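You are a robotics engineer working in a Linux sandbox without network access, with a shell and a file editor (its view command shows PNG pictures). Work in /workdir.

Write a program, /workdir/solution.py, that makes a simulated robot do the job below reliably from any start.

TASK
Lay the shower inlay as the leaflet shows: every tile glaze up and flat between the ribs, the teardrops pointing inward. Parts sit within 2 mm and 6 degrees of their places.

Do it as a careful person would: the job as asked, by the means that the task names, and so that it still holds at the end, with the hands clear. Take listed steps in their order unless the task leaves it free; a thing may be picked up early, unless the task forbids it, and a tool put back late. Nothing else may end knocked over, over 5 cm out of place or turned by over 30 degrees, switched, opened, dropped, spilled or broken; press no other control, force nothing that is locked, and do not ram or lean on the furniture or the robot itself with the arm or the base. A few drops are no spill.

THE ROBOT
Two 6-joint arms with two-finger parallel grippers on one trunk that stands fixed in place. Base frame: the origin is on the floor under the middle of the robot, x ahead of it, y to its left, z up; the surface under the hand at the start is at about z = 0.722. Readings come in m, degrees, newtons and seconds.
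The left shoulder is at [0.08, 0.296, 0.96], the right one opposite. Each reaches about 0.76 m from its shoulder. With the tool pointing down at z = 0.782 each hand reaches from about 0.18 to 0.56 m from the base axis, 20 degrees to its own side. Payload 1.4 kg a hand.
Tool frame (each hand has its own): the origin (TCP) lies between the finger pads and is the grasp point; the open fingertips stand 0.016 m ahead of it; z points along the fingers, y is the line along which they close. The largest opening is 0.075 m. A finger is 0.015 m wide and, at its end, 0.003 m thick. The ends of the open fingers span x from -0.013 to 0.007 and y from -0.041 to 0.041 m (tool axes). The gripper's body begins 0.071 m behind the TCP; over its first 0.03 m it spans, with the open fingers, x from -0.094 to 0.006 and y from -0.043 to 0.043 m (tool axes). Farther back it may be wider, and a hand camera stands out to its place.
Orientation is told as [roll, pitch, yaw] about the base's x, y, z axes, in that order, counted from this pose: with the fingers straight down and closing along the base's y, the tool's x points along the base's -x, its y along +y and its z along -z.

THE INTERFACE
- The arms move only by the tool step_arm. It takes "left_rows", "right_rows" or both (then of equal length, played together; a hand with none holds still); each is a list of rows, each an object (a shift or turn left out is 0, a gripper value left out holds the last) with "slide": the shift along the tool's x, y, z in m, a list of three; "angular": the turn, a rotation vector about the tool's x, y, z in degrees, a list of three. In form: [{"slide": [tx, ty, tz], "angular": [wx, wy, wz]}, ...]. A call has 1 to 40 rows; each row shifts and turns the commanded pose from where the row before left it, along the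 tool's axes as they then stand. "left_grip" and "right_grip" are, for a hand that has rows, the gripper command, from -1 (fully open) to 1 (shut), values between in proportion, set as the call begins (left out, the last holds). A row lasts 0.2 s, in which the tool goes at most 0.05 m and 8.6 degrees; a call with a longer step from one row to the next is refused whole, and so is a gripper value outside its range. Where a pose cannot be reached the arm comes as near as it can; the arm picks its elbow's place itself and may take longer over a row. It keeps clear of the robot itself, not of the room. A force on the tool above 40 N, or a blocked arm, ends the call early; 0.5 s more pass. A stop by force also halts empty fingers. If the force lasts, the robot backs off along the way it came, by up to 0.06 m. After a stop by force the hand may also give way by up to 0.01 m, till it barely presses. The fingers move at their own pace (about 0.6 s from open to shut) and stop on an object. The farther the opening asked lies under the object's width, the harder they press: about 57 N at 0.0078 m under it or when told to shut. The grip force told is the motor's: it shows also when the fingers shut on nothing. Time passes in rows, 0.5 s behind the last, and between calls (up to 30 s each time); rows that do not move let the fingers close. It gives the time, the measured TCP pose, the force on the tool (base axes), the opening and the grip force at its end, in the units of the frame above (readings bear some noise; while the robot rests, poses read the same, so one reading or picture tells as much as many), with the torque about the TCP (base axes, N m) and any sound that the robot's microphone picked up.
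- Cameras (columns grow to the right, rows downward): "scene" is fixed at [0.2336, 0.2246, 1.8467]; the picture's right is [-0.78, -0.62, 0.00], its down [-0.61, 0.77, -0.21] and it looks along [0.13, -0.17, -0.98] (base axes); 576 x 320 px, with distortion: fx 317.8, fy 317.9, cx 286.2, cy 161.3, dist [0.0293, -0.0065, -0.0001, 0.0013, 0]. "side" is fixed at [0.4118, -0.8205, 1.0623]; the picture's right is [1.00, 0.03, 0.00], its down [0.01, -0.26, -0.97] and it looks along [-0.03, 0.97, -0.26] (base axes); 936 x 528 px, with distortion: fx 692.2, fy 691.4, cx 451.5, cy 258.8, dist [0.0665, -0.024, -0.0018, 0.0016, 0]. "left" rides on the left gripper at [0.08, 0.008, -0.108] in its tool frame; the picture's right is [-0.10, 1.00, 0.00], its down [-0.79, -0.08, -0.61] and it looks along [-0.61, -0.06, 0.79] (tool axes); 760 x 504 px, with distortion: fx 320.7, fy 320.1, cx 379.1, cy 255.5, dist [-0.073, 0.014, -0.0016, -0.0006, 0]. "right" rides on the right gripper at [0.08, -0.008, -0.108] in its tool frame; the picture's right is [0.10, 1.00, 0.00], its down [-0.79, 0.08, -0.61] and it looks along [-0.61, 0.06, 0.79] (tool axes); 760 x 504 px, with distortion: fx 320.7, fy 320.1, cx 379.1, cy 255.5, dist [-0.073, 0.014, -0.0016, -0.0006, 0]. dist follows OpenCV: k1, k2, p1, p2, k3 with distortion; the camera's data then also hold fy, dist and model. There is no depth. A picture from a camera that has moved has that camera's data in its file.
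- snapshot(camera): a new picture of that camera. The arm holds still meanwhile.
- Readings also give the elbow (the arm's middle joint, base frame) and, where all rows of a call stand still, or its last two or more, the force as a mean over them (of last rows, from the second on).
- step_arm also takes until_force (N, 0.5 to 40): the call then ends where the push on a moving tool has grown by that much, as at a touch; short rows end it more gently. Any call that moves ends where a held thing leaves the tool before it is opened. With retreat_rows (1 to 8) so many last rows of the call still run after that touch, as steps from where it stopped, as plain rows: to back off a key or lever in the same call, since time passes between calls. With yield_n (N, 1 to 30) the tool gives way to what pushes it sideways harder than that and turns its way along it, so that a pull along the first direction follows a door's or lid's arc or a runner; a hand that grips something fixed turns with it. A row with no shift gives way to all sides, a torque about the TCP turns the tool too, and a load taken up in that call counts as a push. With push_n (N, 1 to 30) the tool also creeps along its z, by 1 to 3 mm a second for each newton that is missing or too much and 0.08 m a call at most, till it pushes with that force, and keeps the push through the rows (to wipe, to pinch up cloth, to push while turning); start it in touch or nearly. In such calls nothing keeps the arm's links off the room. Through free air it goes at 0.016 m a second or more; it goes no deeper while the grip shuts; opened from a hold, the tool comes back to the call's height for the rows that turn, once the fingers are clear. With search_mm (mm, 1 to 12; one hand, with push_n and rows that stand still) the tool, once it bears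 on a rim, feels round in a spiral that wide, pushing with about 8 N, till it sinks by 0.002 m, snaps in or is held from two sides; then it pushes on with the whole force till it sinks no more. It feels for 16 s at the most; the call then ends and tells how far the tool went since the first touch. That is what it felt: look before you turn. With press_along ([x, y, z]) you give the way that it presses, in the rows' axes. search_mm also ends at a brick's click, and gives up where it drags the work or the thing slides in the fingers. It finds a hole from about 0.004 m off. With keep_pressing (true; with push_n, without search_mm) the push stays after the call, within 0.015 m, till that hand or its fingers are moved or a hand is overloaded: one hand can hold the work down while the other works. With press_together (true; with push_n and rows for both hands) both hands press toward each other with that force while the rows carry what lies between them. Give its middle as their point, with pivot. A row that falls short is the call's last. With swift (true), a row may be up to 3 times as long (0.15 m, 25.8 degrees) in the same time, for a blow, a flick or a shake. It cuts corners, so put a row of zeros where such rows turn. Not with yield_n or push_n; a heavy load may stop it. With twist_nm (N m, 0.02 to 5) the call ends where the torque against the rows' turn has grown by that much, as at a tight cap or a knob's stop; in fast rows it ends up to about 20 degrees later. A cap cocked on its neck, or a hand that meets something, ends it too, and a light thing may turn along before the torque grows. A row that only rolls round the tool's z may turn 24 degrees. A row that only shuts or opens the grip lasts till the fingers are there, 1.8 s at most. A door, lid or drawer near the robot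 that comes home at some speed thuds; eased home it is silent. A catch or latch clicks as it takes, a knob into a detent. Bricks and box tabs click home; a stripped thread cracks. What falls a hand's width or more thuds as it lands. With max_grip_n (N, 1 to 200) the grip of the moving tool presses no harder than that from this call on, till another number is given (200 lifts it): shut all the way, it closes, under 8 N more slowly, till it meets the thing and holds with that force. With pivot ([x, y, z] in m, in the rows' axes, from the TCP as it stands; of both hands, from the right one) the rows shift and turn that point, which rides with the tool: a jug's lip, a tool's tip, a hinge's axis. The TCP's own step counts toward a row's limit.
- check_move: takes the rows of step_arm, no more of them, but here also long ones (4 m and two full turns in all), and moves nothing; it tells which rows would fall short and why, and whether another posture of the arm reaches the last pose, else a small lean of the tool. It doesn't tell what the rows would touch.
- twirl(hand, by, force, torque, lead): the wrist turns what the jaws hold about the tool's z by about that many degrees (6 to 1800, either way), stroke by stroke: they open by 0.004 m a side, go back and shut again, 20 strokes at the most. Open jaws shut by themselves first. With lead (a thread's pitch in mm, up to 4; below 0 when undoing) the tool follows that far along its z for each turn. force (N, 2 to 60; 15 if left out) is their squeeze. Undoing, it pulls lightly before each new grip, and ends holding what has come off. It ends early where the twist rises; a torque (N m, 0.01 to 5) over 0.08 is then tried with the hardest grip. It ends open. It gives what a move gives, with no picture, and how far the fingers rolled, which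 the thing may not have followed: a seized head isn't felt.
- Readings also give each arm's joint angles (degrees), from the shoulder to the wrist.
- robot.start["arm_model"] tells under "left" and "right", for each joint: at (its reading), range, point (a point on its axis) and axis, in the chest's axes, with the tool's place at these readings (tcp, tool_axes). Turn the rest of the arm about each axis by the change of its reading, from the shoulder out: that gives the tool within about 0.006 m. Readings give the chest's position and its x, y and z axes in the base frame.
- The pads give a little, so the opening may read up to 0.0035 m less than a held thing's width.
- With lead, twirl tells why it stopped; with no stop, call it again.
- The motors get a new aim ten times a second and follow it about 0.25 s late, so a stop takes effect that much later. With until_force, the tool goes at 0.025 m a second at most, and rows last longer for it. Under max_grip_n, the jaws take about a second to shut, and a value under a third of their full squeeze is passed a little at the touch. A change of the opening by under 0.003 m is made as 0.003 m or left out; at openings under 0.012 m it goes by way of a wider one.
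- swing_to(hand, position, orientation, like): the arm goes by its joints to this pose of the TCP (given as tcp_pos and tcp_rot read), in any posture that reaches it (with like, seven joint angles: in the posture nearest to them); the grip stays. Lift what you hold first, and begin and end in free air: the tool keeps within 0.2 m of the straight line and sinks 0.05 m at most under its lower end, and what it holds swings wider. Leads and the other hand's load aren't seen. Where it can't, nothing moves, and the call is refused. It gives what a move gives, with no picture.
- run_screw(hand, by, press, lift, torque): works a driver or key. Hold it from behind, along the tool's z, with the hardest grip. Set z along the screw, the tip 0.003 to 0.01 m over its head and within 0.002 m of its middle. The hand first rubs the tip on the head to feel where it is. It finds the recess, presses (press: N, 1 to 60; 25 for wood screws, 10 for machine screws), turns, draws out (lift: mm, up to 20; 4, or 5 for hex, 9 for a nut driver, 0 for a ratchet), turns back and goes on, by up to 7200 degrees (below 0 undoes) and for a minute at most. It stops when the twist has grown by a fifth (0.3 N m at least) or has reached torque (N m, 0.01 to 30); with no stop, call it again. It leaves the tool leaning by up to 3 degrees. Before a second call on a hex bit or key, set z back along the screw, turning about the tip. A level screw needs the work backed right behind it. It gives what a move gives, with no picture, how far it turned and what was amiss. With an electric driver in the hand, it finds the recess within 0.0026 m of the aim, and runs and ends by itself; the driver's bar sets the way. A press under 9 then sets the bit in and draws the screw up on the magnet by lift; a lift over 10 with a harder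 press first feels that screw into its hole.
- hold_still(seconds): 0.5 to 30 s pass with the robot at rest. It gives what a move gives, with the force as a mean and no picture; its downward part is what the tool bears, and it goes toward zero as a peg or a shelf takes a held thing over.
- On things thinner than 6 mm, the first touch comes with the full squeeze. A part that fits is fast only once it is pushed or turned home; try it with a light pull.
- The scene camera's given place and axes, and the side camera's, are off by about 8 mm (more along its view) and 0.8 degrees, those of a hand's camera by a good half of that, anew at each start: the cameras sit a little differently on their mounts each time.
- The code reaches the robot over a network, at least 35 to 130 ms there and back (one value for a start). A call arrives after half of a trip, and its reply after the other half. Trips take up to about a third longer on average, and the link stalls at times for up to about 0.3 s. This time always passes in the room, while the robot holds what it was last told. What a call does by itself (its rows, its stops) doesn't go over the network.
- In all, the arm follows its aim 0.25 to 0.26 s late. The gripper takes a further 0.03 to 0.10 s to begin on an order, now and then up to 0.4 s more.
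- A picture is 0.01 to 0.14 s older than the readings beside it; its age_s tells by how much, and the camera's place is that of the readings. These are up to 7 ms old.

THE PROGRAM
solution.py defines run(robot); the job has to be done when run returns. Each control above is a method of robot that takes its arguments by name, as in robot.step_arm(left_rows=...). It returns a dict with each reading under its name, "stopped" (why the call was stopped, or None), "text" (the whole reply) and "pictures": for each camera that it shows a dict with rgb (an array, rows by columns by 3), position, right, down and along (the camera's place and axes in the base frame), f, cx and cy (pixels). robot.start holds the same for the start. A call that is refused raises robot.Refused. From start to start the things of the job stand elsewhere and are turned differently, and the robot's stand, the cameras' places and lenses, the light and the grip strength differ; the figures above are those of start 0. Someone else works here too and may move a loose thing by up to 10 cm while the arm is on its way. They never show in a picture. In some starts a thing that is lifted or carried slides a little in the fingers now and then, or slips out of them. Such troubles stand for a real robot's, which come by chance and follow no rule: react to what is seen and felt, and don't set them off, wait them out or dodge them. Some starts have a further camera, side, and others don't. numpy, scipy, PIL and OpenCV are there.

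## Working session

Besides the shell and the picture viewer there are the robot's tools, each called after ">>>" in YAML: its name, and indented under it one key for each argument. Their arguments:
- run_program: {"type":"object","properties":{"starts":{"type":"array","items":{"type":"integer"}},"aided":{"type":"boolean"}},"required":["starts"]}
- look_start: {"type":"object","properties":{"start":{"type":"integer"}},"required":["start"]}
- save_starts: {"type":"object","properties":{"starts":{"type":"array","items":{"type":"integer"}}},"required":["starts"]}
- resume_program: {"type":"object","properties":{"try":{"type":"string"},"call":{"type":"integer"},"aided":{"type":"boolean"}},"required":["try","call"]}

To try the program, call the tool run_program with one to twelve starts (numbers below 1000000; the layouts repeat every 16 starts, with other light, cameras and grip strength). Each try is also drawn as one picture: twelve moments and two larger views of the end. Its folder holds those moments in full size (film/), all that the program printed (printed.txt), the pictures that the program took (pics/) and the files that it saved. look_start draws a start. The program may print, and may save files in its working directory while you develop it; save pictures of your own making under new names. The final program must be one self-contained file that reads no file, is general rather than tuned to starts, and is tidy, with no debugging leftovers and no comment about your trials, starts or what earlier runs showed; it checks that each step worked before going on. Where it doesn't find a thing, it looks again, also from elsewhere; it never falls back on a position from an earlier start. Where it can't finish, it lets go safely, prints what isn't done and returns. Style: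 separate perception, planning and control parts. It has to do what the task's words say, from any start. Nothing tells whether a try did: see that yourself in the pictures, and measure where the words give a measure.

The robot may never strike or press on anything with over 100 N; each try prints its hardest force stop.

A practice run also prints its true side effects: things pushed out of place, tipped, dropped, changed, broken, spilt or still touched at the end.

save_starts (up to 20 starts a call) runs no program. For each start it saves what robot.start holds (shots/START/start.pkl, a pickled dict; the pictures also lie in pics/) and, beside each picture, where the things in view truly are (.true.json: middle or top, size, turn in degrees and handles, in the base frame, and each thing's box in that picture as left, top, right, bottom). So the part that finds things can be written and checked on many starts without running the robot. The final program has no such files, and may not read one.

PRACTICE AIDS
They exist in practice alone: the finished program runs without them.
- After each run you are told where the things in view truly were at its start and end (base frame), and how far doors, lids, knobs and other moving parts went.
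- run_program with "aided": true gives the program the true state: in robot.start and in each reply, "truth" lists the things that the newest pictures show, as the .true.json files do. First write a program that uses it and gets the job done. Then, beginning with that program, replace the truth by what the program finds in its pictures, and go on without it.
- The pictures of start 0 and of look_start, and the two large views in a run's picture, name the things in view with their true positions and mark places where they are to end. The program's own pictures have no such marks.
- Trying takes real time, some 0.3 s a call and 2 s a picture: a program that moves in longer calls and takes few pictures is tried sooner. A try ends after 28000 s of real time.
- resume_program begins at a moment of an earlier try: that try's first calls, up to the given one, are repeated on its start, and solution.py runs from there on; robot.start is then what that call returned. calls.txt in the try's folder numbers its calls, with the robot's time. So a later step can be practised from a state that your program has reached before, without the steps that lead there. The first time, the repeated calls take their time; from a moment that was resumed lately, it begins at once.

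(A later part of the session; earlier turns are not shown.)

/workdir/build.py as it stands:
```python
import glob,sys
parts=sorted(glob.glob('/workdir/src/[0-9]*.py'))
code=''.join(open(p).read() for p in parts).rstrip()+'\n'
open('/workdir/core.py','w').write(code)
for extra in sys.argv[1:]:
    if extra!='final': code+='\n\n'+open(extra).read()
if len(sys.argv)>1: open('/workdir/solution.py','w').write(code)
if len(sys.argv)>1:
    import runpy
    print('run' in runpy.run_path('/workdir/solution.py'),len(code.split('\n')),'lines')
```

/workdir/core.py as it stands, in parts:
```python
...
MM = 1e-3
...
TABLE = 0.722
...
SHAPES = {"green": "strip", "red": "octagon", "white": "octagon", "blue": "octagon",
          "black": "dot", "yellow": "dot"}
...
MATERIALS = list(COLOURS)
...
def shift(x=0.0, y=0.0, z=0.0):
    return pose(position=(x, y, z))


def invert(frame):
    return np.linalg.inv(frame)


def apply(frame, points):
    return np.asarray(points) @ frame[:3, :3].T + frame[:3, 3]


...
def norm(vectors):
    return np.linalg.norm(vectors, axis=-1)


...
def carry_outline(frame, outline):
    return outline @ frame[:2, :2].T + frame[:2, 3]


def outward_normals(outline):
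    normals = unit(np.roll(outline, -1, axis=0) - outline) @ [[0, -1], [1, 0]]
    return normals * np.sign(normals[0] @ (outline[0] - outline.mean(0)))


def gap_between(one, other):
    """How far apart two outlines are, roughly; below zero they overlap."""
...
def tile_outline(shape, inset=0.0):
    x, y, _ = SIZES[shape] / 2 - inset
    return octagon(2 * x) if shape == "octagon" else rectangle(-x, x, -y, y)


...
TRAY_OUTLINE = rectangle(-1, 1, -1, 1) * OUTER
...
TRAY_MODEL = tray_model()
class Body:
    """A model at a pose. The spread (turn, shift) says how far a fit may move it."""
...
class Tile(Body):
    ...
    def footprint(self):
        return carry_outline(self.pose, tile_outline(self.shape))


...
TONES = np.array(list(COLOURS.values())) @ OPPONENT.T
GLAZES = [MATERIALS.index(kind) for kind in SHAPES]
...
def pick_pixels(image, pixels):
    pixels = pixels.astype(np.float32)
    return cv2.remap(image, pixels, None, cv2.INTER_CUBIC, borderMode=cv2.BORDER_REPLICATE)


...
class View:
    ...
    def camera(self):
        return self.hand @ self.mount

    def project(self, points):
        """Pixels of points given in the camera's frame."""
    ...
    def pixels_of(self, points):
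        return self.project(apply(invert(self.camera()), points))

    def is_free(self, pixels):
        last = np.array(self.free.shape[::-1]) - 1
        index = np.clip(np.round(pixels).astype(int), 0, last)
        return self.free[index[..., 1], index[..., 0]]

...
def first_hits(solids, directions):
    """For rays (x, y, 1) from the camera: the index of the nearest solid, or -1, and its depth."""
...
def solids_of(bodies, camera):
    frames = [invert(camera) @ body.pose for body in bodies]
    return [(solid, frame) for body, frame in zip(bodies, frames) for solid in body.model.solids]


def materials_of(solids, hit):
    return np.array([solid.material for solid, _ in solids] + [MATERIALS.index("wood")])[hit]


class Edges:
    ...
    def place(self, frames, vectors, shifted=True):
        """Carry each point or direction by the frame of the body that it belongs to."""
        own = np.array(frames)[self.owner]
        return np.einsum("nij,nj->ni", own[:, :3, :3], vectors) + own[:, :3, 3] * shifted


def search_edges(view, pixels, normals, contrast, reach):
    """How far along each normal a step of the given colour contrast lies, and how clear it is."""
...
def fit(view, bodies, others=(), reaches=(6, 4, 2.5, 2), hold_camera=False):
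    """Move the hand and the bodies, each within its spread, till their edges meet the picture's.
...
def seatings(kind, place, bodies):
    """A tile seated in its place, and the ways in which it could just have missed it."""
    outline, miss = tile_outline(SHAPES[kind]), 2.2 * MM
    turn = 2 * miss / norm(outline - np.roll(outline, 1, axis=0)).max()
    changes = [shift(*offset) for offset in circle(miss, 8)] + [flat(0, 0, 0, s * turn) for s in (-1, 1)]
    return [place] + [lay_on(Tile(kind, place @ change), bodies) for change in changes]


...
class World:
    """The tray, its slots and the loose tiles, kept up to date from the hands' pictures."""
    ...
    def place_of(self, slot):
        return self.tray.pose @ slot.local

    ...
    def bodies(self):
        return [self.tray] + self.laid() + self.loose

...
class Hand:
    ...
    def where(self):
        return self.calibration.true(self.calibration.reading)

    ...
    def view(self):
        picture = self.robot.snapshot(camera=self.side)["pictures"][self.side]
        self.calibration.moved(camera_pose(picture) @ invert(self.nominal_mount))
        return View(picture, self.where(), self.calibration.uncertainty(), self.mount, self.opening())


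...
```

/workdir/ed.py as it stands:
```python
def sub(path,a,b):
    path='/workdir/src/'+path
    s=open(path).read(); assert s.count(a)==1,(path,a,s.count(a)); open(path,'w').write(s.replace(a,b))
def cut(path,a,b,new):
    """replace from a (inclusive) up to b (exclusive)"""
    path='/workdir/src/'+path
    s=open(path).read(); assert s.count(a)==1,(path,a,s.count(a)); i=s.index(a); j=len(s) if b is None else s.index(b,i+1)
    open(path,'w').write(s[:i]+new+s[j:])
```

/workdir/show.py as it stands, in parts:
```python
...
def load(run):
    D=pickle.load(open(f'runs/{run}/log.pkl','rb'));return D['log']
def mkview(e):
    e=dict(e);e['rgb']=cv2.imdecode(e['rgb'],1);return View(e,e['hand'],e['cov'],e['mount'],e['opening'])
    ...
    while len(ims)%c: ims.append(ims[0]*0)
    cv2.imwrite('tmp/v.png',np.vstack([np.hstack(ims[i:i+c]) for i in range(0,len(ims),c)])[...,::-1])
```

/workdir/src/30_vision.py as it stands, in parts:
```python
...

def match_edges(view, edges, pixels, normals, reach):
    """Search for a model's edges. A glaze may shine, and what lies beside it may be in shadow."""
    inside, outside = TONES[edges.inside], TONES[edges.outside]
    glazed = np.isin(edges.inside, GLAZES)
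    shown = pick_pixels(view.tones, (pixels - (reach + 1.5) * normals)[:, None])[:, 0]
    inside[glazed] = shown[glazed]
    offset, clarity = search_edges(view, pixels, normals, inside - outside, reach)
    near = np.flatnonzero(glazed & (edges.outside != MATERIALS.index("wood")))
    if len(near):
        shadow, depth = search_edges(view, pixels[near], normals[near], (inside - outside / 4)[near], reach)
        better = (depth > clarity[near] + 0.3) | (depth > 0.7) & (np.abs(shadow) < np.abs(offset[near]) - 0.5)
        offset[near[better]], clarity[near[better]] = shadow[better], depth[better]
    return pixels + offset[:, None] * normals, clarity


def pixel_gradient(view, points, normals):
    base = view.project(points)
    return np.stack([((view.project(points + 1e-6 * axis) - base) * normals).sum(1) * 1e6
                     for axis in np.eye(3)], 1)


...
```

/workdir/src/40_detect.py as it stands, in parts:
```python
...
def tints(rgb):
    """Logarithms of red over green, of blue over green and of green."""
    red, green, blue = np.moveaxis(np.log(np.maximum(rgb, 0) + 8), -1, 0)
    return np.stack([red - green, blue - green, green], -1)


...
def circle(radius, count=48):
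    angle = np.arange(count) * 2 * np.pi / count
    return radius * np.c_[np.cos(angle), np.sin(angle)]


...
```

```bash
cd /workdir && cat > z5.py <<'E'
import re,glob,sys,numpy as np
for d in sorted(glob.glob('runs/'+sys.argv[1]+'*')):
    try: t=open(d+'/log.txt').read()
    except: continue
    L=[(m[0],np.array([float(m[1]),float(m[2])])*1e3) for m in re.findall(r'LOOSE (\w+) (\S+) (\S+)',t)]
    for m in re.finditer(r'PLAN take (\w+)!? \w+ \S+ \[ *(\S+) +(\S+)',t):
        p=np.array([float(m[2]),float(m[3])]);ds=[np.linalg.norm(p-q) for k,q in L if k==m[1]]
        if ds and min(ds)>9: print(d,m[1],p,round(min(ds)),'line',t[:m.start()].count('\n')+1)
E
python z5.py 01
```

```text
runs/011_start5 green [ 677.96 -312.48] 66 line 161
runs/012_start1 green [643.99 226.65] 41 line 44
runs/012_start1 green [ 697.66 -101.65] 80 line 123
runs/012_start10 green [469.52 542.05] 79 line 90
runs/012_start13 green [652.97   6.16] 85 line 162
runs/012_start6 green [681.57 294.51] 18 line 45
runs/012_start6 green [681.56 294.09] 18 line 51
runs/012_start6 green [681.85 293.93] 18 line 56
runs/012_start6 green [ 657.23 -157.96] 63 line 106
runs/012_start6 green [ 657.23 -157.96] 63 line 110
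runs/012_start8 green [ 667.2  -116.65] 25 line 43
runs/012_start8 green [659.91 160.95] 66 line 233
runs/017_start0 green [557.4  354.84] 61 line 136
runs/017_start0 green [559.5  377.93] 43 line 282
runs/017_start1 green [509.26 472.63] 285 line 132
runs/017_start1 green [ 540.78 -396.09] 413 line 189
runs/017_start11 green [562.38 377.79] 181 line 58
runs/017_start11 green [411.07 376.98] 319 line 130
runs/017_start11 green [ 682.9  -179.04] 80 line 179
runs/017_start11 green [ 666.58 -201.07] 60 line 182
runs/017_start6 green [ 637.91 -255.66] 136 line 78
runs/017_start6 green [ 645.13 -171.81] 79 line 102
runs/017_start6 green [ 509.29 -322.28] 274 line 195
runs/017_start6 white [677.64 401.39] 9 line 460
runs/017_start6 blue [579.38 433.37] 75 line 604
runs/017_start6 blue [511.97 -24.99] 127 line 703
runs/017_start6 blue [511.09 -24.03] 128 line 768
runs/017_start6 blue [510.11 -23.48] 128 line 829
runs/017_start6 blue [511.36 -25.1 ] 127 line 892
runs/017_start6 blue [512.01 -24.03] 128 line 953
runs/017_start6 blue [502.05 -29.95] 121 line 971
runs/017_start6 blue [540.33 -29.86] 131 line 1038
runs/017_start6 blue [568.39 -25.14] 149 line 1088
runs/017_start6 blue [567.66 -25.17] 148 line 1149
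runs/017_start6 blue [569.72 -25.82] 149 line 1212
runs/017_start6 blue [567.25 -26.23] 147 line 1270
runs/017_start6 blue [568.35 -25.4 ] 148 line 1333
runs/017_start6 blue [569.66 -25.6 ] 149 line 1387
runs/017_start6 blue [569.5 -26.2] 148 line 1440
runs/017_start6 blue [569.36 -25.56] 149 line 1500
runs/017_start6 blue [571.05 -27.3 ] 148 line 1566
runs/017_start6 black [514.87   3.63] 215 line 1910
runs/017_start6 black [514.86   4.3 ] 215 line 2028
runs/017_start6 black [514.19   4.13] 215 line 2038
runs/017_start6 black [517.25   4.67] 216 line 2047
runs/017_start6 black [539.7    5.91] 219 line 2091
runs/017_start9 green [505.04 139.38] 163 line 211
runs/017_start9 white [314.45 255.44] 18 line 334
```

```bash
cd /workdir && cat > a1.py <<'E'
# edge-matching variants: scores of true loose tiles (close looks) and of phantoms
from show import *
import core
base=core.match_edges
WOOD=MATERIALS.index("wood")
def var(mode):
    def m(view, edges, pixels, normals, reach):
        inside, outside = TONES[edges.inside], TONES[edges.outside]
        glazed = np.isin(edges.inside, GLAZES)
        shown,beyond = (pick_pixels(view.tones, (pixels +s* (reach + 1.5) * normals)[:, None])[:, 0] for s in (-1,1))
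        inside[glazed] = shown[glazed]
        if mode==1:
            w=glazed&(edges.outside==WOOD); outside[w]*=np.clip(beyond[w,:1]/outside[w,:1],.2,1.4)
        if mode==2:
            w=glazed&(edges.outside==WOOD); outside[w]=beyond[w]
        if mode==3:
            w=glazed; outside[w]*=np.clip(beyond[w,:1]/outside[w,:1],.2,1.4)
        if mode==4:
            w=glazed; outside[w]=beyond[w]
        offset, clarity = search_edges(view, pixels, normals, inside - outside, reach)
        near = np.flatnonzero(glazed & (edges.outside != WOOD))
        if len(near):
            shadow, depth = search_edges(view, pixels[near], normals[near], (inside - TONES[edges.outside] / 4)[near], reach)
            better = (depth > clarity[near] + 0.3) | (depth > 0.7) & (np.abs(shadow) < np.abs(offset[near]) - 0.5)
            offset[near[better]], clarity[near[better]] = shadow[better], depth[better]
        return pixels + offset[:, None] * normals, clarity
    return m
rng=np.random.default_rng(0)
R={m:{'true':[], 'ph':[]} for m in range(5)}
for run in ('017_start3','017_start0','017_start1'):
    L=load(run)
    for n,e in enumerate(L):
        if e['load'] or e['hand'][2,3]>TABLE+.03: continue
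        v=mkview(e)
        c=[(norm(T[:2,3]-e['hand'][:2,3]),k,T) for k,T,*_ in e['loose0']]
        c=[x for x in c if x[0]<.02]
        if not c: continue
        _,k,T=c[0]
        ph=T@shift(-0.06 if SHAPES[k]=='octagon' else -0.035,0) if 0 else shift(*(-e['hand'][:2,0]*(.065 if SHAPES[k]=='octagon' else .03)))@T
        if any(gap_between(Tile(k,ph).footprint(),Tile(k2,T2).footprint())<.003 for k2,T2,*_ in e['loose0']) or gap_between(Tile(k,ph).footprint(),carry_outline(e['tray'],TRAY_OUTLINE))<.005: ph=None
        for m in R:
            core.match_edges=var(m)
            for nm,W in (('true',T),('ph',ph)):
                if W is None: continue
                t=Tile(k,W,World.LOOSE);fit(v,[t],reaches=(7,5,3,2),hold_camera=True)
                if t.seen>=8: R[m][nm].append(t.score)
for m in R: print(m,'true',np.percentile(R[m]['true'],(0,2,5,10,25,50)),len(R[m]['true']),'ph',np.percentile(R[m]['ph'],(50,75,90,95,100)),len(R[m]['ph']))
E
time python a1.py
```

```text
0 true [0.38 0.38 0.4  0.45 0.64 0.88] 172 ph [0.   0.01 0.07 0.16 0.29] 128
1 true [0.64 0.82 0.9  0.96 0.99 1.  ] 172 ph [0.02 0.05 0.11 0.16 0.36] 128
2 true [0.58 0.66 0.73 0.94 0.99 1.  ] 172 ph [0.03 0.07 0.13 0.2  0.36] 128
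3 true [0.59 0.72 0.85 0.94 0.99 1.  ] 172 ph [0.02 0.06 0.11 0.16 0.36] 128
4 true [0.52 0.67 0.74 0.91 0.98 1.  ] 172 ph [0.02 0.07 0.13 0.2  0.37] 128
real	0m15.469s
user	0m15.316s
sys	0m0.203s
```

```bash
cd /workdir && python - <<'E'
from ed import *
cut('30_vision.py','def match_edges(','def pixel_gradient','''def match_edges(view, edges, pixels, normals, reach):
    """Search for a model's edges. A glaze may shine, and what lies beside it may be in shadow."""
    inside, outside = TONES[edges.inside], TONES[edges.outside]
    glazed, on_wood = np.isin(edges.inside, GLAZES), edges.outside == MATERIALS.index("wood")
    within, beyond = pick_pixels(view.tones, pixels + np.multiply.outer((-reach - 1.5, reach + 1.5), normals))
    inside[glazed] = within[glazed]
    outside[glazed & on_wood] *= np.clip(beyond[:, :1] / outside[:, :1], 0.2, 1.4)[glazed & on_wood]
    offset, clarity = search_edges(view, pixels, normals, inside - outside, reach)
    near = np.flatnonzero(glazed & ~on_wood)
    if len(near):
        shadow, depth = search_edges(view, pixels[near], normals[near], (inside - outside / 4)[near], reach)
        better = (depth > clarity[near] + 0.3) | (depth > 0.7) & (np.abs(shadow) < np.abs(offset[near]) - 0.5)
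        offset[near[better]], clarity[near[better]] = shadow[better], depth[better]
    return pixels + offset[:, None] * normals, clarity


''')
E
python build.py; for s in 0 1 3 11 9; do echo == $s; grep -B8 "NOT FILLED" runs/017_start$s/log.txt | grep -E "seat|CHECK"; done
```

```text
== 0
    seat [0.73 0.62 0.57 0.74 0.63 0.64 0.52 0.62 0.23 0.39 0.36] 55.0
    seat [0.51 0.66 0.78 0.63 0.48 0.74 0.56 0.49 0.58 0.33 0.32] 56.0
    seat [0.71 0.78 0.68 0.8  0.7  0.79 0.42 0.55 0.53 0.45 0.51] 56.0
CHECK black tile at (-28, -57) mm in the tray 17 NOT FILLED 301 3
    seat [0.77 0.69 0.45 0.76 0.37 0.7  0.34 0.95 0.5  0.38 0.4 ] 53.0
    seat [0.88 0.68 0.88 0.87 0.43 0.96 0.28 0.96 0.49 0.5  0.59] 56.0
    seat [0.8  0.7  0.65 1.   0.63 0.66 0.24 0.73 0.26 0.39 0.29] 56.0
CHECK black tile at (-28, -57) mm in the tray 17 NOT FILLED 308 3
== 1
    seat [0.64 0.93 0.63 0.66 0.42 0.75 0.43 0.64 0.18 0.3  0.3 ] 42.0
    seat [1.   1.   0.8  0.87 0.34 0.97 0.85 1.   0.82 0.35 0.33] 56.0
    seat [0.42 0.39 0.53 0.54 0.12 0.63 0.45 0.44 0.53 0.17 0.23] 42.0
CHECK black tile at (28, -57) mm in the tray 15 NOT FILLED 261 3
    seat [0.5  0.49 0.32 0.23 0.67 0.18 0.2  0.34 0.16 0.14 0.15] 42.0
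    seat [0.49 0.78 0.29 0.71 0.6  0.78 0.67 0.49 0.49 0.31 0.35] 56.0
    seat [0.57 0.6  0.37 0.36 0.45 0.89 0.58 0.36 0.5  0.36 0.22] 42.0
CHECK black tile at (28, -57) mm in the tray 15 NOT FILLED 277 3
== 3
    seat [0.7  0.96 0.84 0.69 0.32 0.64 0.36 0.67 0.74 0.53 0.43] 56.0
    seat [0.67 0.68 0.76 0.5  0.6  0.81 0.61 0.77 0.81 0.4  0.42] 56.0
    seat [1.   0.89 1.   1.   0.41 0.98 0.18 0.98 0.87 0.37 0.52] 56.0
CHECK black tile at (-28, 57) mm in the tray 16 NOT FILLED 225 3
    seat [0.64 0.51 0.4  0.67 0.25 0.61 0.34 0.88 0.47 0.4  0.39] 53.0
    seat [0.44 0.37 0.53 0.45 0.27 0.57 0.44 0.56 0.71 0.35 0.5 ] 56.0
    seat [0.62 0.5  0.96 0.7  0.75 0.76 0.32 0.38 0.64 0.46 0.44] 42.0
CHECK black tile at (28, 57) mm in the tray 14 NOT FILLED 248 3
    seat [0.83 0.68 0.38 0.76 0.2  0.68 0.69 0.94 0.74 0.48 0.5 ] 45.0
    seat [0.73 0.63 0.59 0.66 0.44 0.98 0.55 0.66 0.77 0.41 0.38] 56.0
    seat [0.88 0.91 0.66 0.92 0.56 0.91 0.48 0.66 0.45 0.49 0.38] 28.0
CHECK black tile at (28, -57) mm in the tray 15 NOT FILLED 267 3
    seat [0.85 0.93 0.74 0.66 0.34 0.86 0.46 0.58 0.63 0.42 0.49] 56.0
    seat [0.99 0.94 0.48 0.7  0.59 0.87 0.71 1.   0.83 0.37 0.45] 28.0
    seat [0.72 0.6  0.8  0.54 0.44 0.9  0.29 0.62 0.63 0.35 0.4 ] 56.0
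CHECK black tile at (28, -57) mm in the tray 15 NOT FILLED 274 3
    seat [0.8  0.96 0.71 0.7  0.38 0.74 0.49 0.57 0.72 0.34 0.43] 53.0
    seat [0.91 0.88 0.65 0.76 0.43 0.9  0.51 1.   0.95 0.38 0.4 ] 46.0
    seat [0.77 0.72 0.83 0.79 0.77 0.99 0.63 0.74 0.61 0.39 0.36] 56.0
CHECK black tile at (28, -57) mm in the tray 15 NOT FILLED 281 3
== 11
    seat [0.47 0.6  0.85 0.68 0.48 0.67 0.24 0.64 0.19 0.36 0.31] 55.0
    seat [1.   1.   0.98 1.   0.48 0.95 0.33 0.73 0.66 0.41 0.44] 56.0
    seat [0.72 0.74 0.83 0.79 1.   0.75 0.9  0.85 0.89 0.39 0.41] 28.0
CHECK black tile at (-28, 57) mm in the tray 16 NOT FILLED 254 3
    seat [0.86 0.98 0.73 0.73 0.51 0.82 0.56 0.52 0.03 0.38 0.39] 40.0
    seat [0.74 0.66 0.63 0.81 0.99 0.88 0.61 0.77 0.45 0.52 0.32] 56.0
    seat [0.54 0.55 0.58 0.48 0.34 0.69 0.45 0.44 0.51 0.31 0.39] 56.0
CHECK black tile at (-28, 57) mm in the tray 16 NOT FILLED 264 3
    seat [0.61 0.45 0.37 0.29 0.32 0.47 0.73 1.   0.74 0.25 0.24] 44.0
    seat [0.93 0.89 0.75 0.68 0.58 0.9  0.65 1.   0.68 0.37 0.37] 56.0
    seat [0.71 0.64 0.36 0.51 0.75 0.62 0.73 1.   1.   0.29 0.34] 55.0
CHECK yellow tile at (28, 0) mm in the tray 18 NOT FILLED 311 3
== 9
    seat [0.63 0.77 0.66 0.79 0.5  0.76 0.48 0.71 0.37 0.46 0.39] 56.0
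    seat [0.75 0.95 0.84 0.75 0.5  1.   0.72 0.86 0.84 0.48 0.48] 56.0
    seat [0.93 0.97 0.94 0.94 0.57 0.85 0.6  0.83 0.62 0.51 0.43] 42.0
CHECK black tile at (-28, -57) mm in the tray 17 NOT FILLED 245 3
    seat [0.74 0.81 0.7  0.81 0.48 0.76 0.54 0.94 0.38 0.55 0.43] 56.0
    seat [0.69 0.77 0.71 0.7  0.51 0.95 1.   0.67 0.94 0.45 0.35] 56.0
    seat [0.89 0.94 0.89 0.96 0.52 0.88 0.48 0.83 0.91 0.53 0.5 ] 28.0
CHECK black tile at (28, -57) mm in the tray 15 NOT FILLED 283 3
    seat [0.75 0.98 0.55 0.94 0.92 0.68 0.55 0.82 0.37 0.52 0.55] 55.0
    seat [0.71 0.82 0.81 0.76 0.64 0.75 0.81 0.61 0.95 0.53 0.47] 56.0
    seat [0.91 0.71 0.72 0.91 0.65 0.93 1.   0.88 0.95 0.51 0.54] 56.0
CHECK black tile at (28, 57) mm in the tray 14 NOT FILLED 310 3
    seat [0.75 0.81 0.71 0.83 0.91 0.83 0.63 0.98 0.42 0.55 0.5 ] 56.0
    seat [0.7  0.83 0.62 0.76 0.62 0.96 0.93 0.78 0.85 0.56 0.42] 56.0
    seat [0.79 0.71 0.67 1.   0.93 0.73 0.48 0.8  0.39 0.45 0.43] 56.0
CHECK black tile at (28, 57) mm in the tray 14 NOT FILLED 317 3
```

```bash
cd /workdir && cat > a2.py <<'E'
# zoom on a slot in given looks: run:slot:n,n ...
from show import *
W=World()
ims=[]
for a in sys.argv[1:]:
    run,si,ns=a.split(':');L=load('017_start'+run if len(run)<3 else run);s=W.slots[int(si)]
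    for n in map(int,ns.split(',')):
        e=L[n];v=mkview(e);T=e['tray']@s.local;c=v.pixels_of(apply(T,(0,0,.01)))
        h=50 if SHAPES[s.kind]=='dot' else 90
        M=np.array([[1/(125/h),0,c[0]-h],[0,1/(125/h),c[1]-h]])
        im=cv2.warpAffine(v.rgb,M,(250,250),flags=cv2.INTER_CUBIC|cv2.WARP_INVERSE_MAP)
        p=v.pixels_of(apply(T,np.c_[tile_outline(SHAPES[s.kind]),np.full(len(tile_outline(SHAPES[s.kind])),.01)]))
        for q in (p-c+h)*125/h: cv2.circle(im,tuple(np.round(q).astype(int)),1,(255,0,255),-1)
        cv2.putText(im,f'{run}:{si}:{n}',(4,14),0,.45,(255,255,0),1);ims.append(im)
c=6
while len(ims)%c: ims.append(ims[0]*0)
cv2.imwrite('tmp/v.png',np.vstack([np.hstack(ims[i:i+c]) for i in range(0,len(ims),c)])[...,::-1])
E
grep -h CHECK runs/017_start{0,1,3,11}/log.txt | grep -E "black|yellow" | cut -c1-90
```

```text
CHECK yellow tile at (-28, 0) mm in the tray 19 filled 288 2
CHECK black tile at (-28, -57) mm in the tray 17 NOT FILLED 301 3
CHECK black tile at (-28, -57) mm in the tray 17 NOT FILLED 308 3
CHECK black tile at (-28, -57) mm in the tray 17 filled 315 3
CHECK black tile at (28, 57) mm in the tray 14 filled 325 3
CHECK yellow tile at (28, 0) mm in the tray 18 filled 334 2
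CHECK black tile at (28, -57) mm in the tray 15 filled 345 3
CHECK black tile at (-28, 57) mm in the tray 16 filled 369 2
CHECK black tile at (-28, -57) mm in the tray 17 filled 231 3
CHECK yellow tile at (-28, 0) mm in the tray 19 filled 240 2
CHECK black tile at (28, 57) mm in the tray 14 filled 253 2
CHECK black tile at (28, -57) mm in the tray 15 NOT FILLED 261 3
CHECK black tile at (28, -57) mm in the tray 15 NOT FILLED 277 3
CHECK yellow tile at (28, 0) mm in the tray 18 filled 299 2
CHECK yellow tile at (-28, 0) mm in the tray 19 filled 208 2
CHECK black tile at (-28, 57) mm in the tray 16 NOT FILLED 225 3
CHECK black tile at (-28, 57) mm in the tray 16 filled 231 3
CHECK yellow tile at (28, 0) mm in the tray 18 filled 240 2
CHECK black tile at (28, 57) mm in the tray 14 NOT FILLED 248 3
CHECK black tile at (28, 57) mm in the tray 14 filled 256 3
CHECK black tile at (28, -57) mm in the tray 15 NOT FILLED 267 3
CHECK black tile at (28, -57) mm in the tray 15 NOT FILLED 274 3
CHECK black tile at (28, -57) mm in the tray 15 NOT FILLED 281 3
CHECK black tile at (28, -57) mm in the tray 15 filled 287 3
CHECK black tile at (-28, -57) mm in the tray 17 filled 297 3
CHECK black tile at (-28, -57) mm in the tray 17 filled 244 3
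CHECK black tile at (-28, 57) mm in the tray 16 NOT FILLED 254 3
CHECK black tile at (-28, 57) mm in the tray 16 NOT FILLED 264 3
CHECK black tile at (-28, 57) mm in the tray 16 filled 272 2
CHECK black tile at (28, -57) mm in the tray 15 filled 280 3
CHECK yellow tile at (-28, 0) mm in the tray 19 filled 289 2
CHECK black tile at (28, 57) mm in the tray 14 filled 299 3
CHECK yellow tile at (28, 0) mm in the tray 18 NOT FILLED 311 3
CHECK yellow tile at (28, 0) mm in the tray 18 filled 317 1
```

```bash
cd /workdir && python a2.py 0:17:301,302,303,308,309,310 1:15:261,262,263,277,278,279 3:16:225,226,227 3:15:267,268,269 11:18:311,312,313 11:16:254,255,256
```

```text
(no output)
```

View /workdir/tmp/v.png

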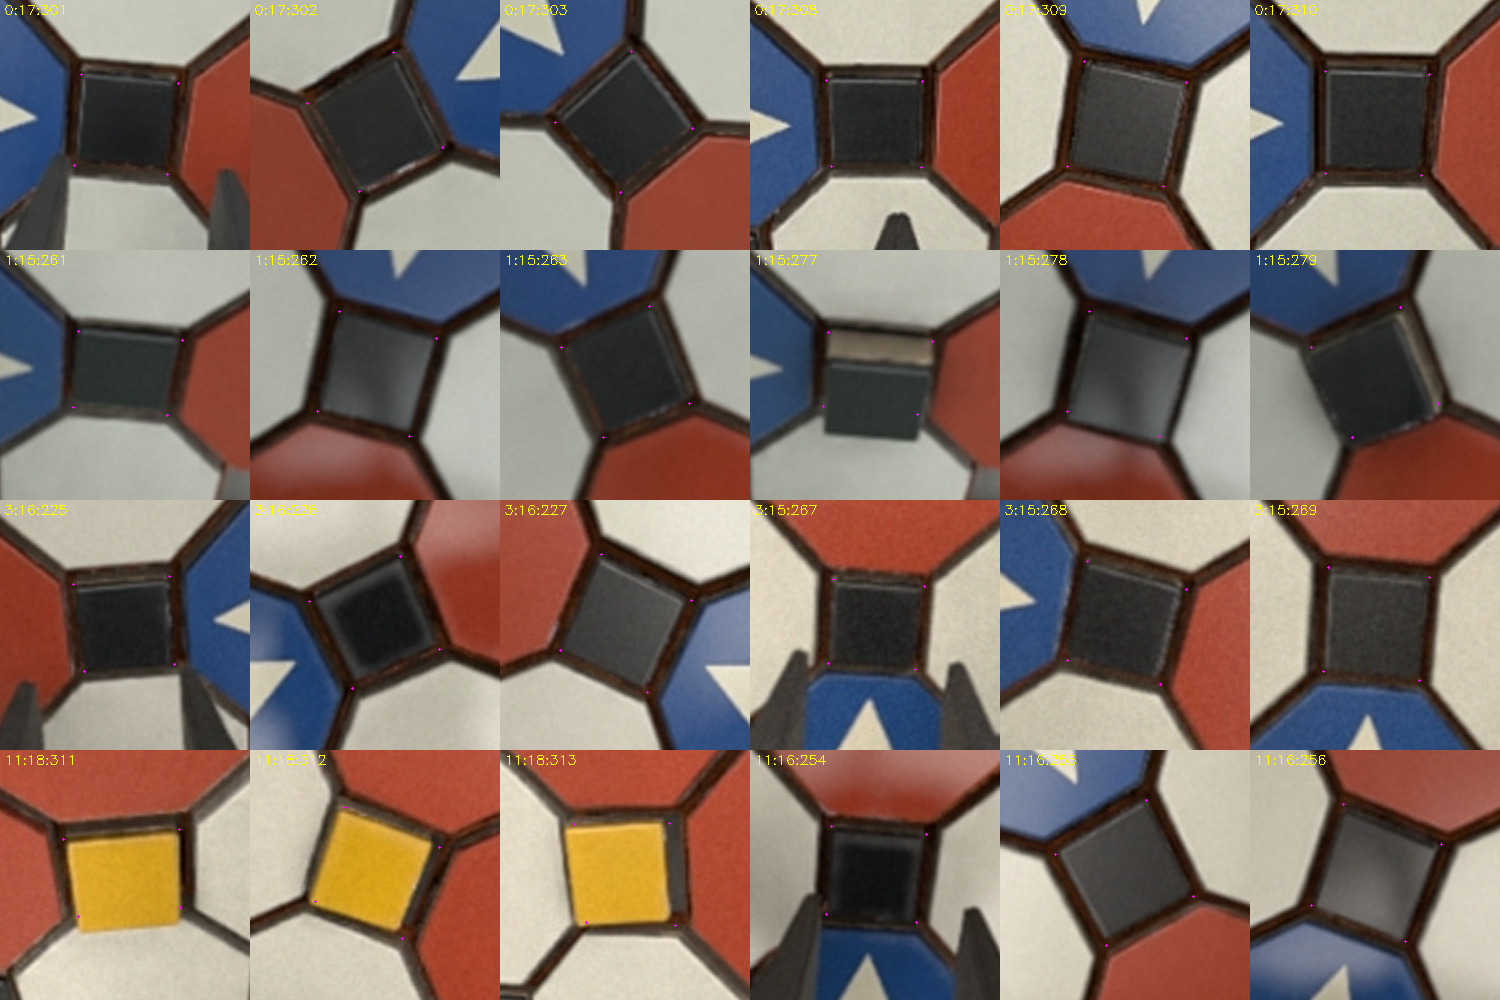

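```bash
cd /workdir && cat > a3.py <<'E'
from show import *
import re,time
def misfits(view, tiles, bodies, eps=(0.02,0.02,0.05)):
    first=tiles[0]
    step = 0.5*MM if first.shape=='dot' else 0.7*MM
    half=np.array([first.length,first.width])/2+5*MM
    grid=np.mgrid[-half[0]:half[0]:step,-half[1]:half[1]:step].reshape(2,-1).T
    outline=tile_outline(first.shape);normals=outward_normals(outline)
    grid=grid[np.abs((grid@normals.T-(outline*normals).sum(1)).max(1))<5*MM]
    points=apply(invert(view.camera())@first.pose,np.c_[grid,np.full(len(grid),first.height)])
    pixels=view.project(points);free=view.is_free(pixels)
    if free.sum()<50: return None,0
    rays=(points[:,:2]/points[:,2:])[free]
    tint=tints(pick_pixels(view.rgb,pixels[free][:,None])[:,0].astype(np.float32))
    solids=solids_of(bodies,view.camera());hit,depth=first_hits(solids,rays);behind=materials_of(solids,hit)
    out=[]
    for tile in tiles+[None]:
        label=behind
        if tile:
            own=solids_of([tile],view.camera());hit,near=first_hits(own,rays)
            label=np.where(near<depth,np.where(hit==1,99,materials_of(own,hit)),behind)
        c=0
        for l in np.unique(label):
            x=tint[label==l];c+=len(x)*np.log((np.abs(x-np.median(x,0)).sum(0)+5*.2)/(len(x)+5)+eps).sum()
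        out.append(c/len(label))
    return np.array(out),free.mean()
def checks(run):
    t=open(f'runs/{run}/log.txt').read()
    for m in re.finditer(r'CHECK .* tray (\d+) (filled|NOT FILLED) (\d+) (\d+)',t): yield int(m[1]),m[2],range(int(m[3]),int(m[3])+int(m[4]))
def world(e,skip=None):
    W=World();W.tray=Body(TRAY_MODEL,e['tray'])
    for i,(s,f) in enumerate(zip(W.slots,e['filled'])): s.filled=f and i!=skip
    return W
if __name__=='__main__':
  for run in sys.argv[1].split(','):
    run='017_start'+run if len(run)<3 else run;L=load(run)
    for si,res,ns in checks(run):
        if str(si) not in sys.argv[2].split(',') and not (sys.argv[2]=='d' and si>=14) and not (sys.argv[2]=='o' and si<14): continue
        W=world(L[ns[0]],si);s=W.slots[si];place=W.place_of(s)
        poses=seatings(s.kind,place,W.bodies())
        seat=[place]+[place@shift(*o) for o in circle(.5*MM,4)]
        tiles=[Tile(s.kind,p) for p in seat+poses[1:]]
        txt='';tot=0
        for n in ns:
            c,f=misfits(mkview(L[n]),tiles,W.bodies())
            if c is None: continue
            tot=tot+c*f;txt+=f' #{n} {c[5:-1].min()-c[:5].min():+.3f} e{c[-1]-c[:-1].min():+.2f}'
        print(run[4:],si,s.kind,res[:3],f'{tot[5:-1].min()-tot[:5].min():+.3f} |',txt)
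E
time python a3.py 0,1,3,11,9 d
```

```text
start0 19 yellow fil +0.193 |  #288 +0.183 e+0.83 #289 +0.027 e+0.88
start0 17 black NOT +0.414 |  #301 +0.087 e+0.44 #302 +0.045 e+0.44 #303 +0.130 e+0.44
start0 17 black NOT +0.295 |  #308 +0.027 e+0.80 #309 +0.120 e+0.65 #310 +0.149 e+0.22
start0 17 black fil +0.321 |  #315 +0.006 e+0.63 #316 +0.215 e+0.62 #317 +0.151 e+0.21
start0 14 black fil +0.514 |  #325 -0.036 e+0.52 #326 +0.288 e+0.46 #327 +0.138 e+0.41
start0 18 yellow fil +0.373 |  #334 +0.117 e+1.44 #335 +0.158 e+0.83
start0 15 black fil +0.427 |  #345 -0.027 e+0.87 #346 +0.130 e+0.52 #347 +0.030 e+0.72
start0 16 black fil +0.065 |  #369 +0.104 e+0.64 #370 +0.042 e+1.03
start1 17 black fil +0.320 |  #231 +0.018 e+0.62 #232 +0.059 e+0.73 #233 +0.123 e+0.59
start1 19 yellow fil +0.311 |  #240 +0.119 e+0.81 #241 +0.084 e+0.85
start1 14 black fil +0.150 |  #253 -0.038 e+0.72 #254 +0.099 e+0.42
start1 15 black NOT +0.542 |  #261 +0.193 e+0.63 #262 +0.141 e+0.49 #263 +0.146 e+0.37
start1 15 black NOT -0.546 |  #277 -0.452 e+0.19 #278 -0.257 e+0.93 #279 -0.209 e+0.66
start1 18 yellow fil +0.684 |  #299 +0.364 e+1.19 #300 +0.095 e+0.93
start3 19 yellow fil +0.335 |  #208 +0.184 e+0.62 #209 -0.033 e+0.97
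start3 16 black NOT +0.468 |  #225 -0.041 e+0.79 #226 +0.064 e+0.28 #227 +0.200 e+0.88
start3 16 black fil +0.374 |  #231 +0.022 e+0.74 #232 +0.189 e+0.63 #233 +0.085 e+0.55
start3 18 yellow fil +0.225 |  #240 +0.109 e+1.09 #241 +0.123 e+0.46
start3 14 black NOT +0.062 |  #248 -0.068 e+0.43 #249 -0.010 e+0.63 #250 -0.030 e+0.53
start3 14 black fil +0.465 |  #256 +0.156 e+0.89 #257 +0.239 e+0.74 #258 +0.114 e+0.61
start3 15 black NOT +0.191 |  #267 -0.002 e+0.62 #268 +0.137 e+0.39 #269 +0.100 e+0.48
start3 15 black NOT +0.348 |  #274 -0.005 e+0.57 #275 +0.106 e+0.50 #276 +0.059 e+0.48
start3 15 black NOT +0.273 |  #281 -0.003 e+0.57 #282 +0.071 e+0.50 #283 +0.045 e+0.54
start3 15 black fil +0.274 |  #287 -0.019 e+0.77 #288 +0.099 e+0.65 #289 +0.080 e+0.85
start3 17 black fil +0.406 |  #297 +0.101 e+0.25 #298 +0.167 e+0.48 #299 +0.148 e+0.42
start11 17 black fil +0.430 |  #244 -0.028 e+0.52 #245 +0.031 e+0.42 #246 +0.187 e+0.48
start11 16 black NOT +0.272 |  #254 +0.000 e+0.69 #255 +0.158 e+0.31 #256 +0.113 e+0.83
start11 16 black NOT +0.273 |  #264 -0.026 e+0.67 #265 +0.176 e+0.76 #266 +0.064 e+0.60
start11 16 black fil +0.342 |  #272 +0.148 e+0.74 #273 +0.195 e+0.74
start11 15 black fil -0.016 |  #280 -0.053 e+0.71 #281 +0.027 e+0.65 #282 -0.027 e+0.66
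start11 19 yellow fil +0.586 |  #289 +0.272 e+1.21 #290 +0.252 e+0.64
start11 14 black fil +0.370 |  #299 +0.011 e+0.73 #300 +0.228 e+0.44 #301 +0.091 e+0.77
start11 18 yellow NOT -0.809 |  #311 -0.657 e+1.89 #312 +0.046 e+1.06 #313 -0.198 e+1.54
start11 18 yellow fil +0.312 |  #317 +0.312 e+1.03
start9 17 black NOT +0.585 |  #245 -0.070 e+0.68 #246 +0.062 e+0.43 #247 +0.206 e+0.51
start9 17 black fil +0.649 |  #253 +0.126 e+0.70 #254 +0.305 e+0.77
start9 16 black fil +0.433 |  #266 -0.003 e+0.66 #267 +0.035 e+0.84 #268 +0.115 e+0.62
start9 19 yellow fil +0.319 |  #275 +0.042 e+1.10 #276 +0.216 e+0.92
start9 15 black NOT +0.552 |  #283 +0.116 e+0.57 #284 +0.092 e+0.61 #285 +0.226 e+0.40
start9 15 black fil +0.363 |  #290 -0.001 e+0.83 #291 +0.161 e+0.90 #292 +0.067 e+0.71
start9 18 yellow fil +0.392 |  #299 +0.096 e+1.09 #300 +0.189 e+0.38
start9 14 black NOT +0.532 |  #310 +0.143 e+0.56 #311 +0.229 e+0.73 #312 +0.300 e+0.87
start9 14 black NOT +0.746 |  #317 +0.130 e+0.77 #318 +0.280 e+0.38 #319 +0.026 e+0.43
start9 14 black fil +0.487 |  #323 +0.049 e+0.86 #324 +0.320 e+0.29
real	0m5.837s
user	0m5.839s
sys	0m0.146s
```

```bash
cd /workdir && python a2.py 3:14:248,249,250,256,257,258 11:15:280,281,282 9:17:245 0:14:325 1:14:253 11:18:311,312,313,317 3:19:208,209
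```

```text
(no output)
```

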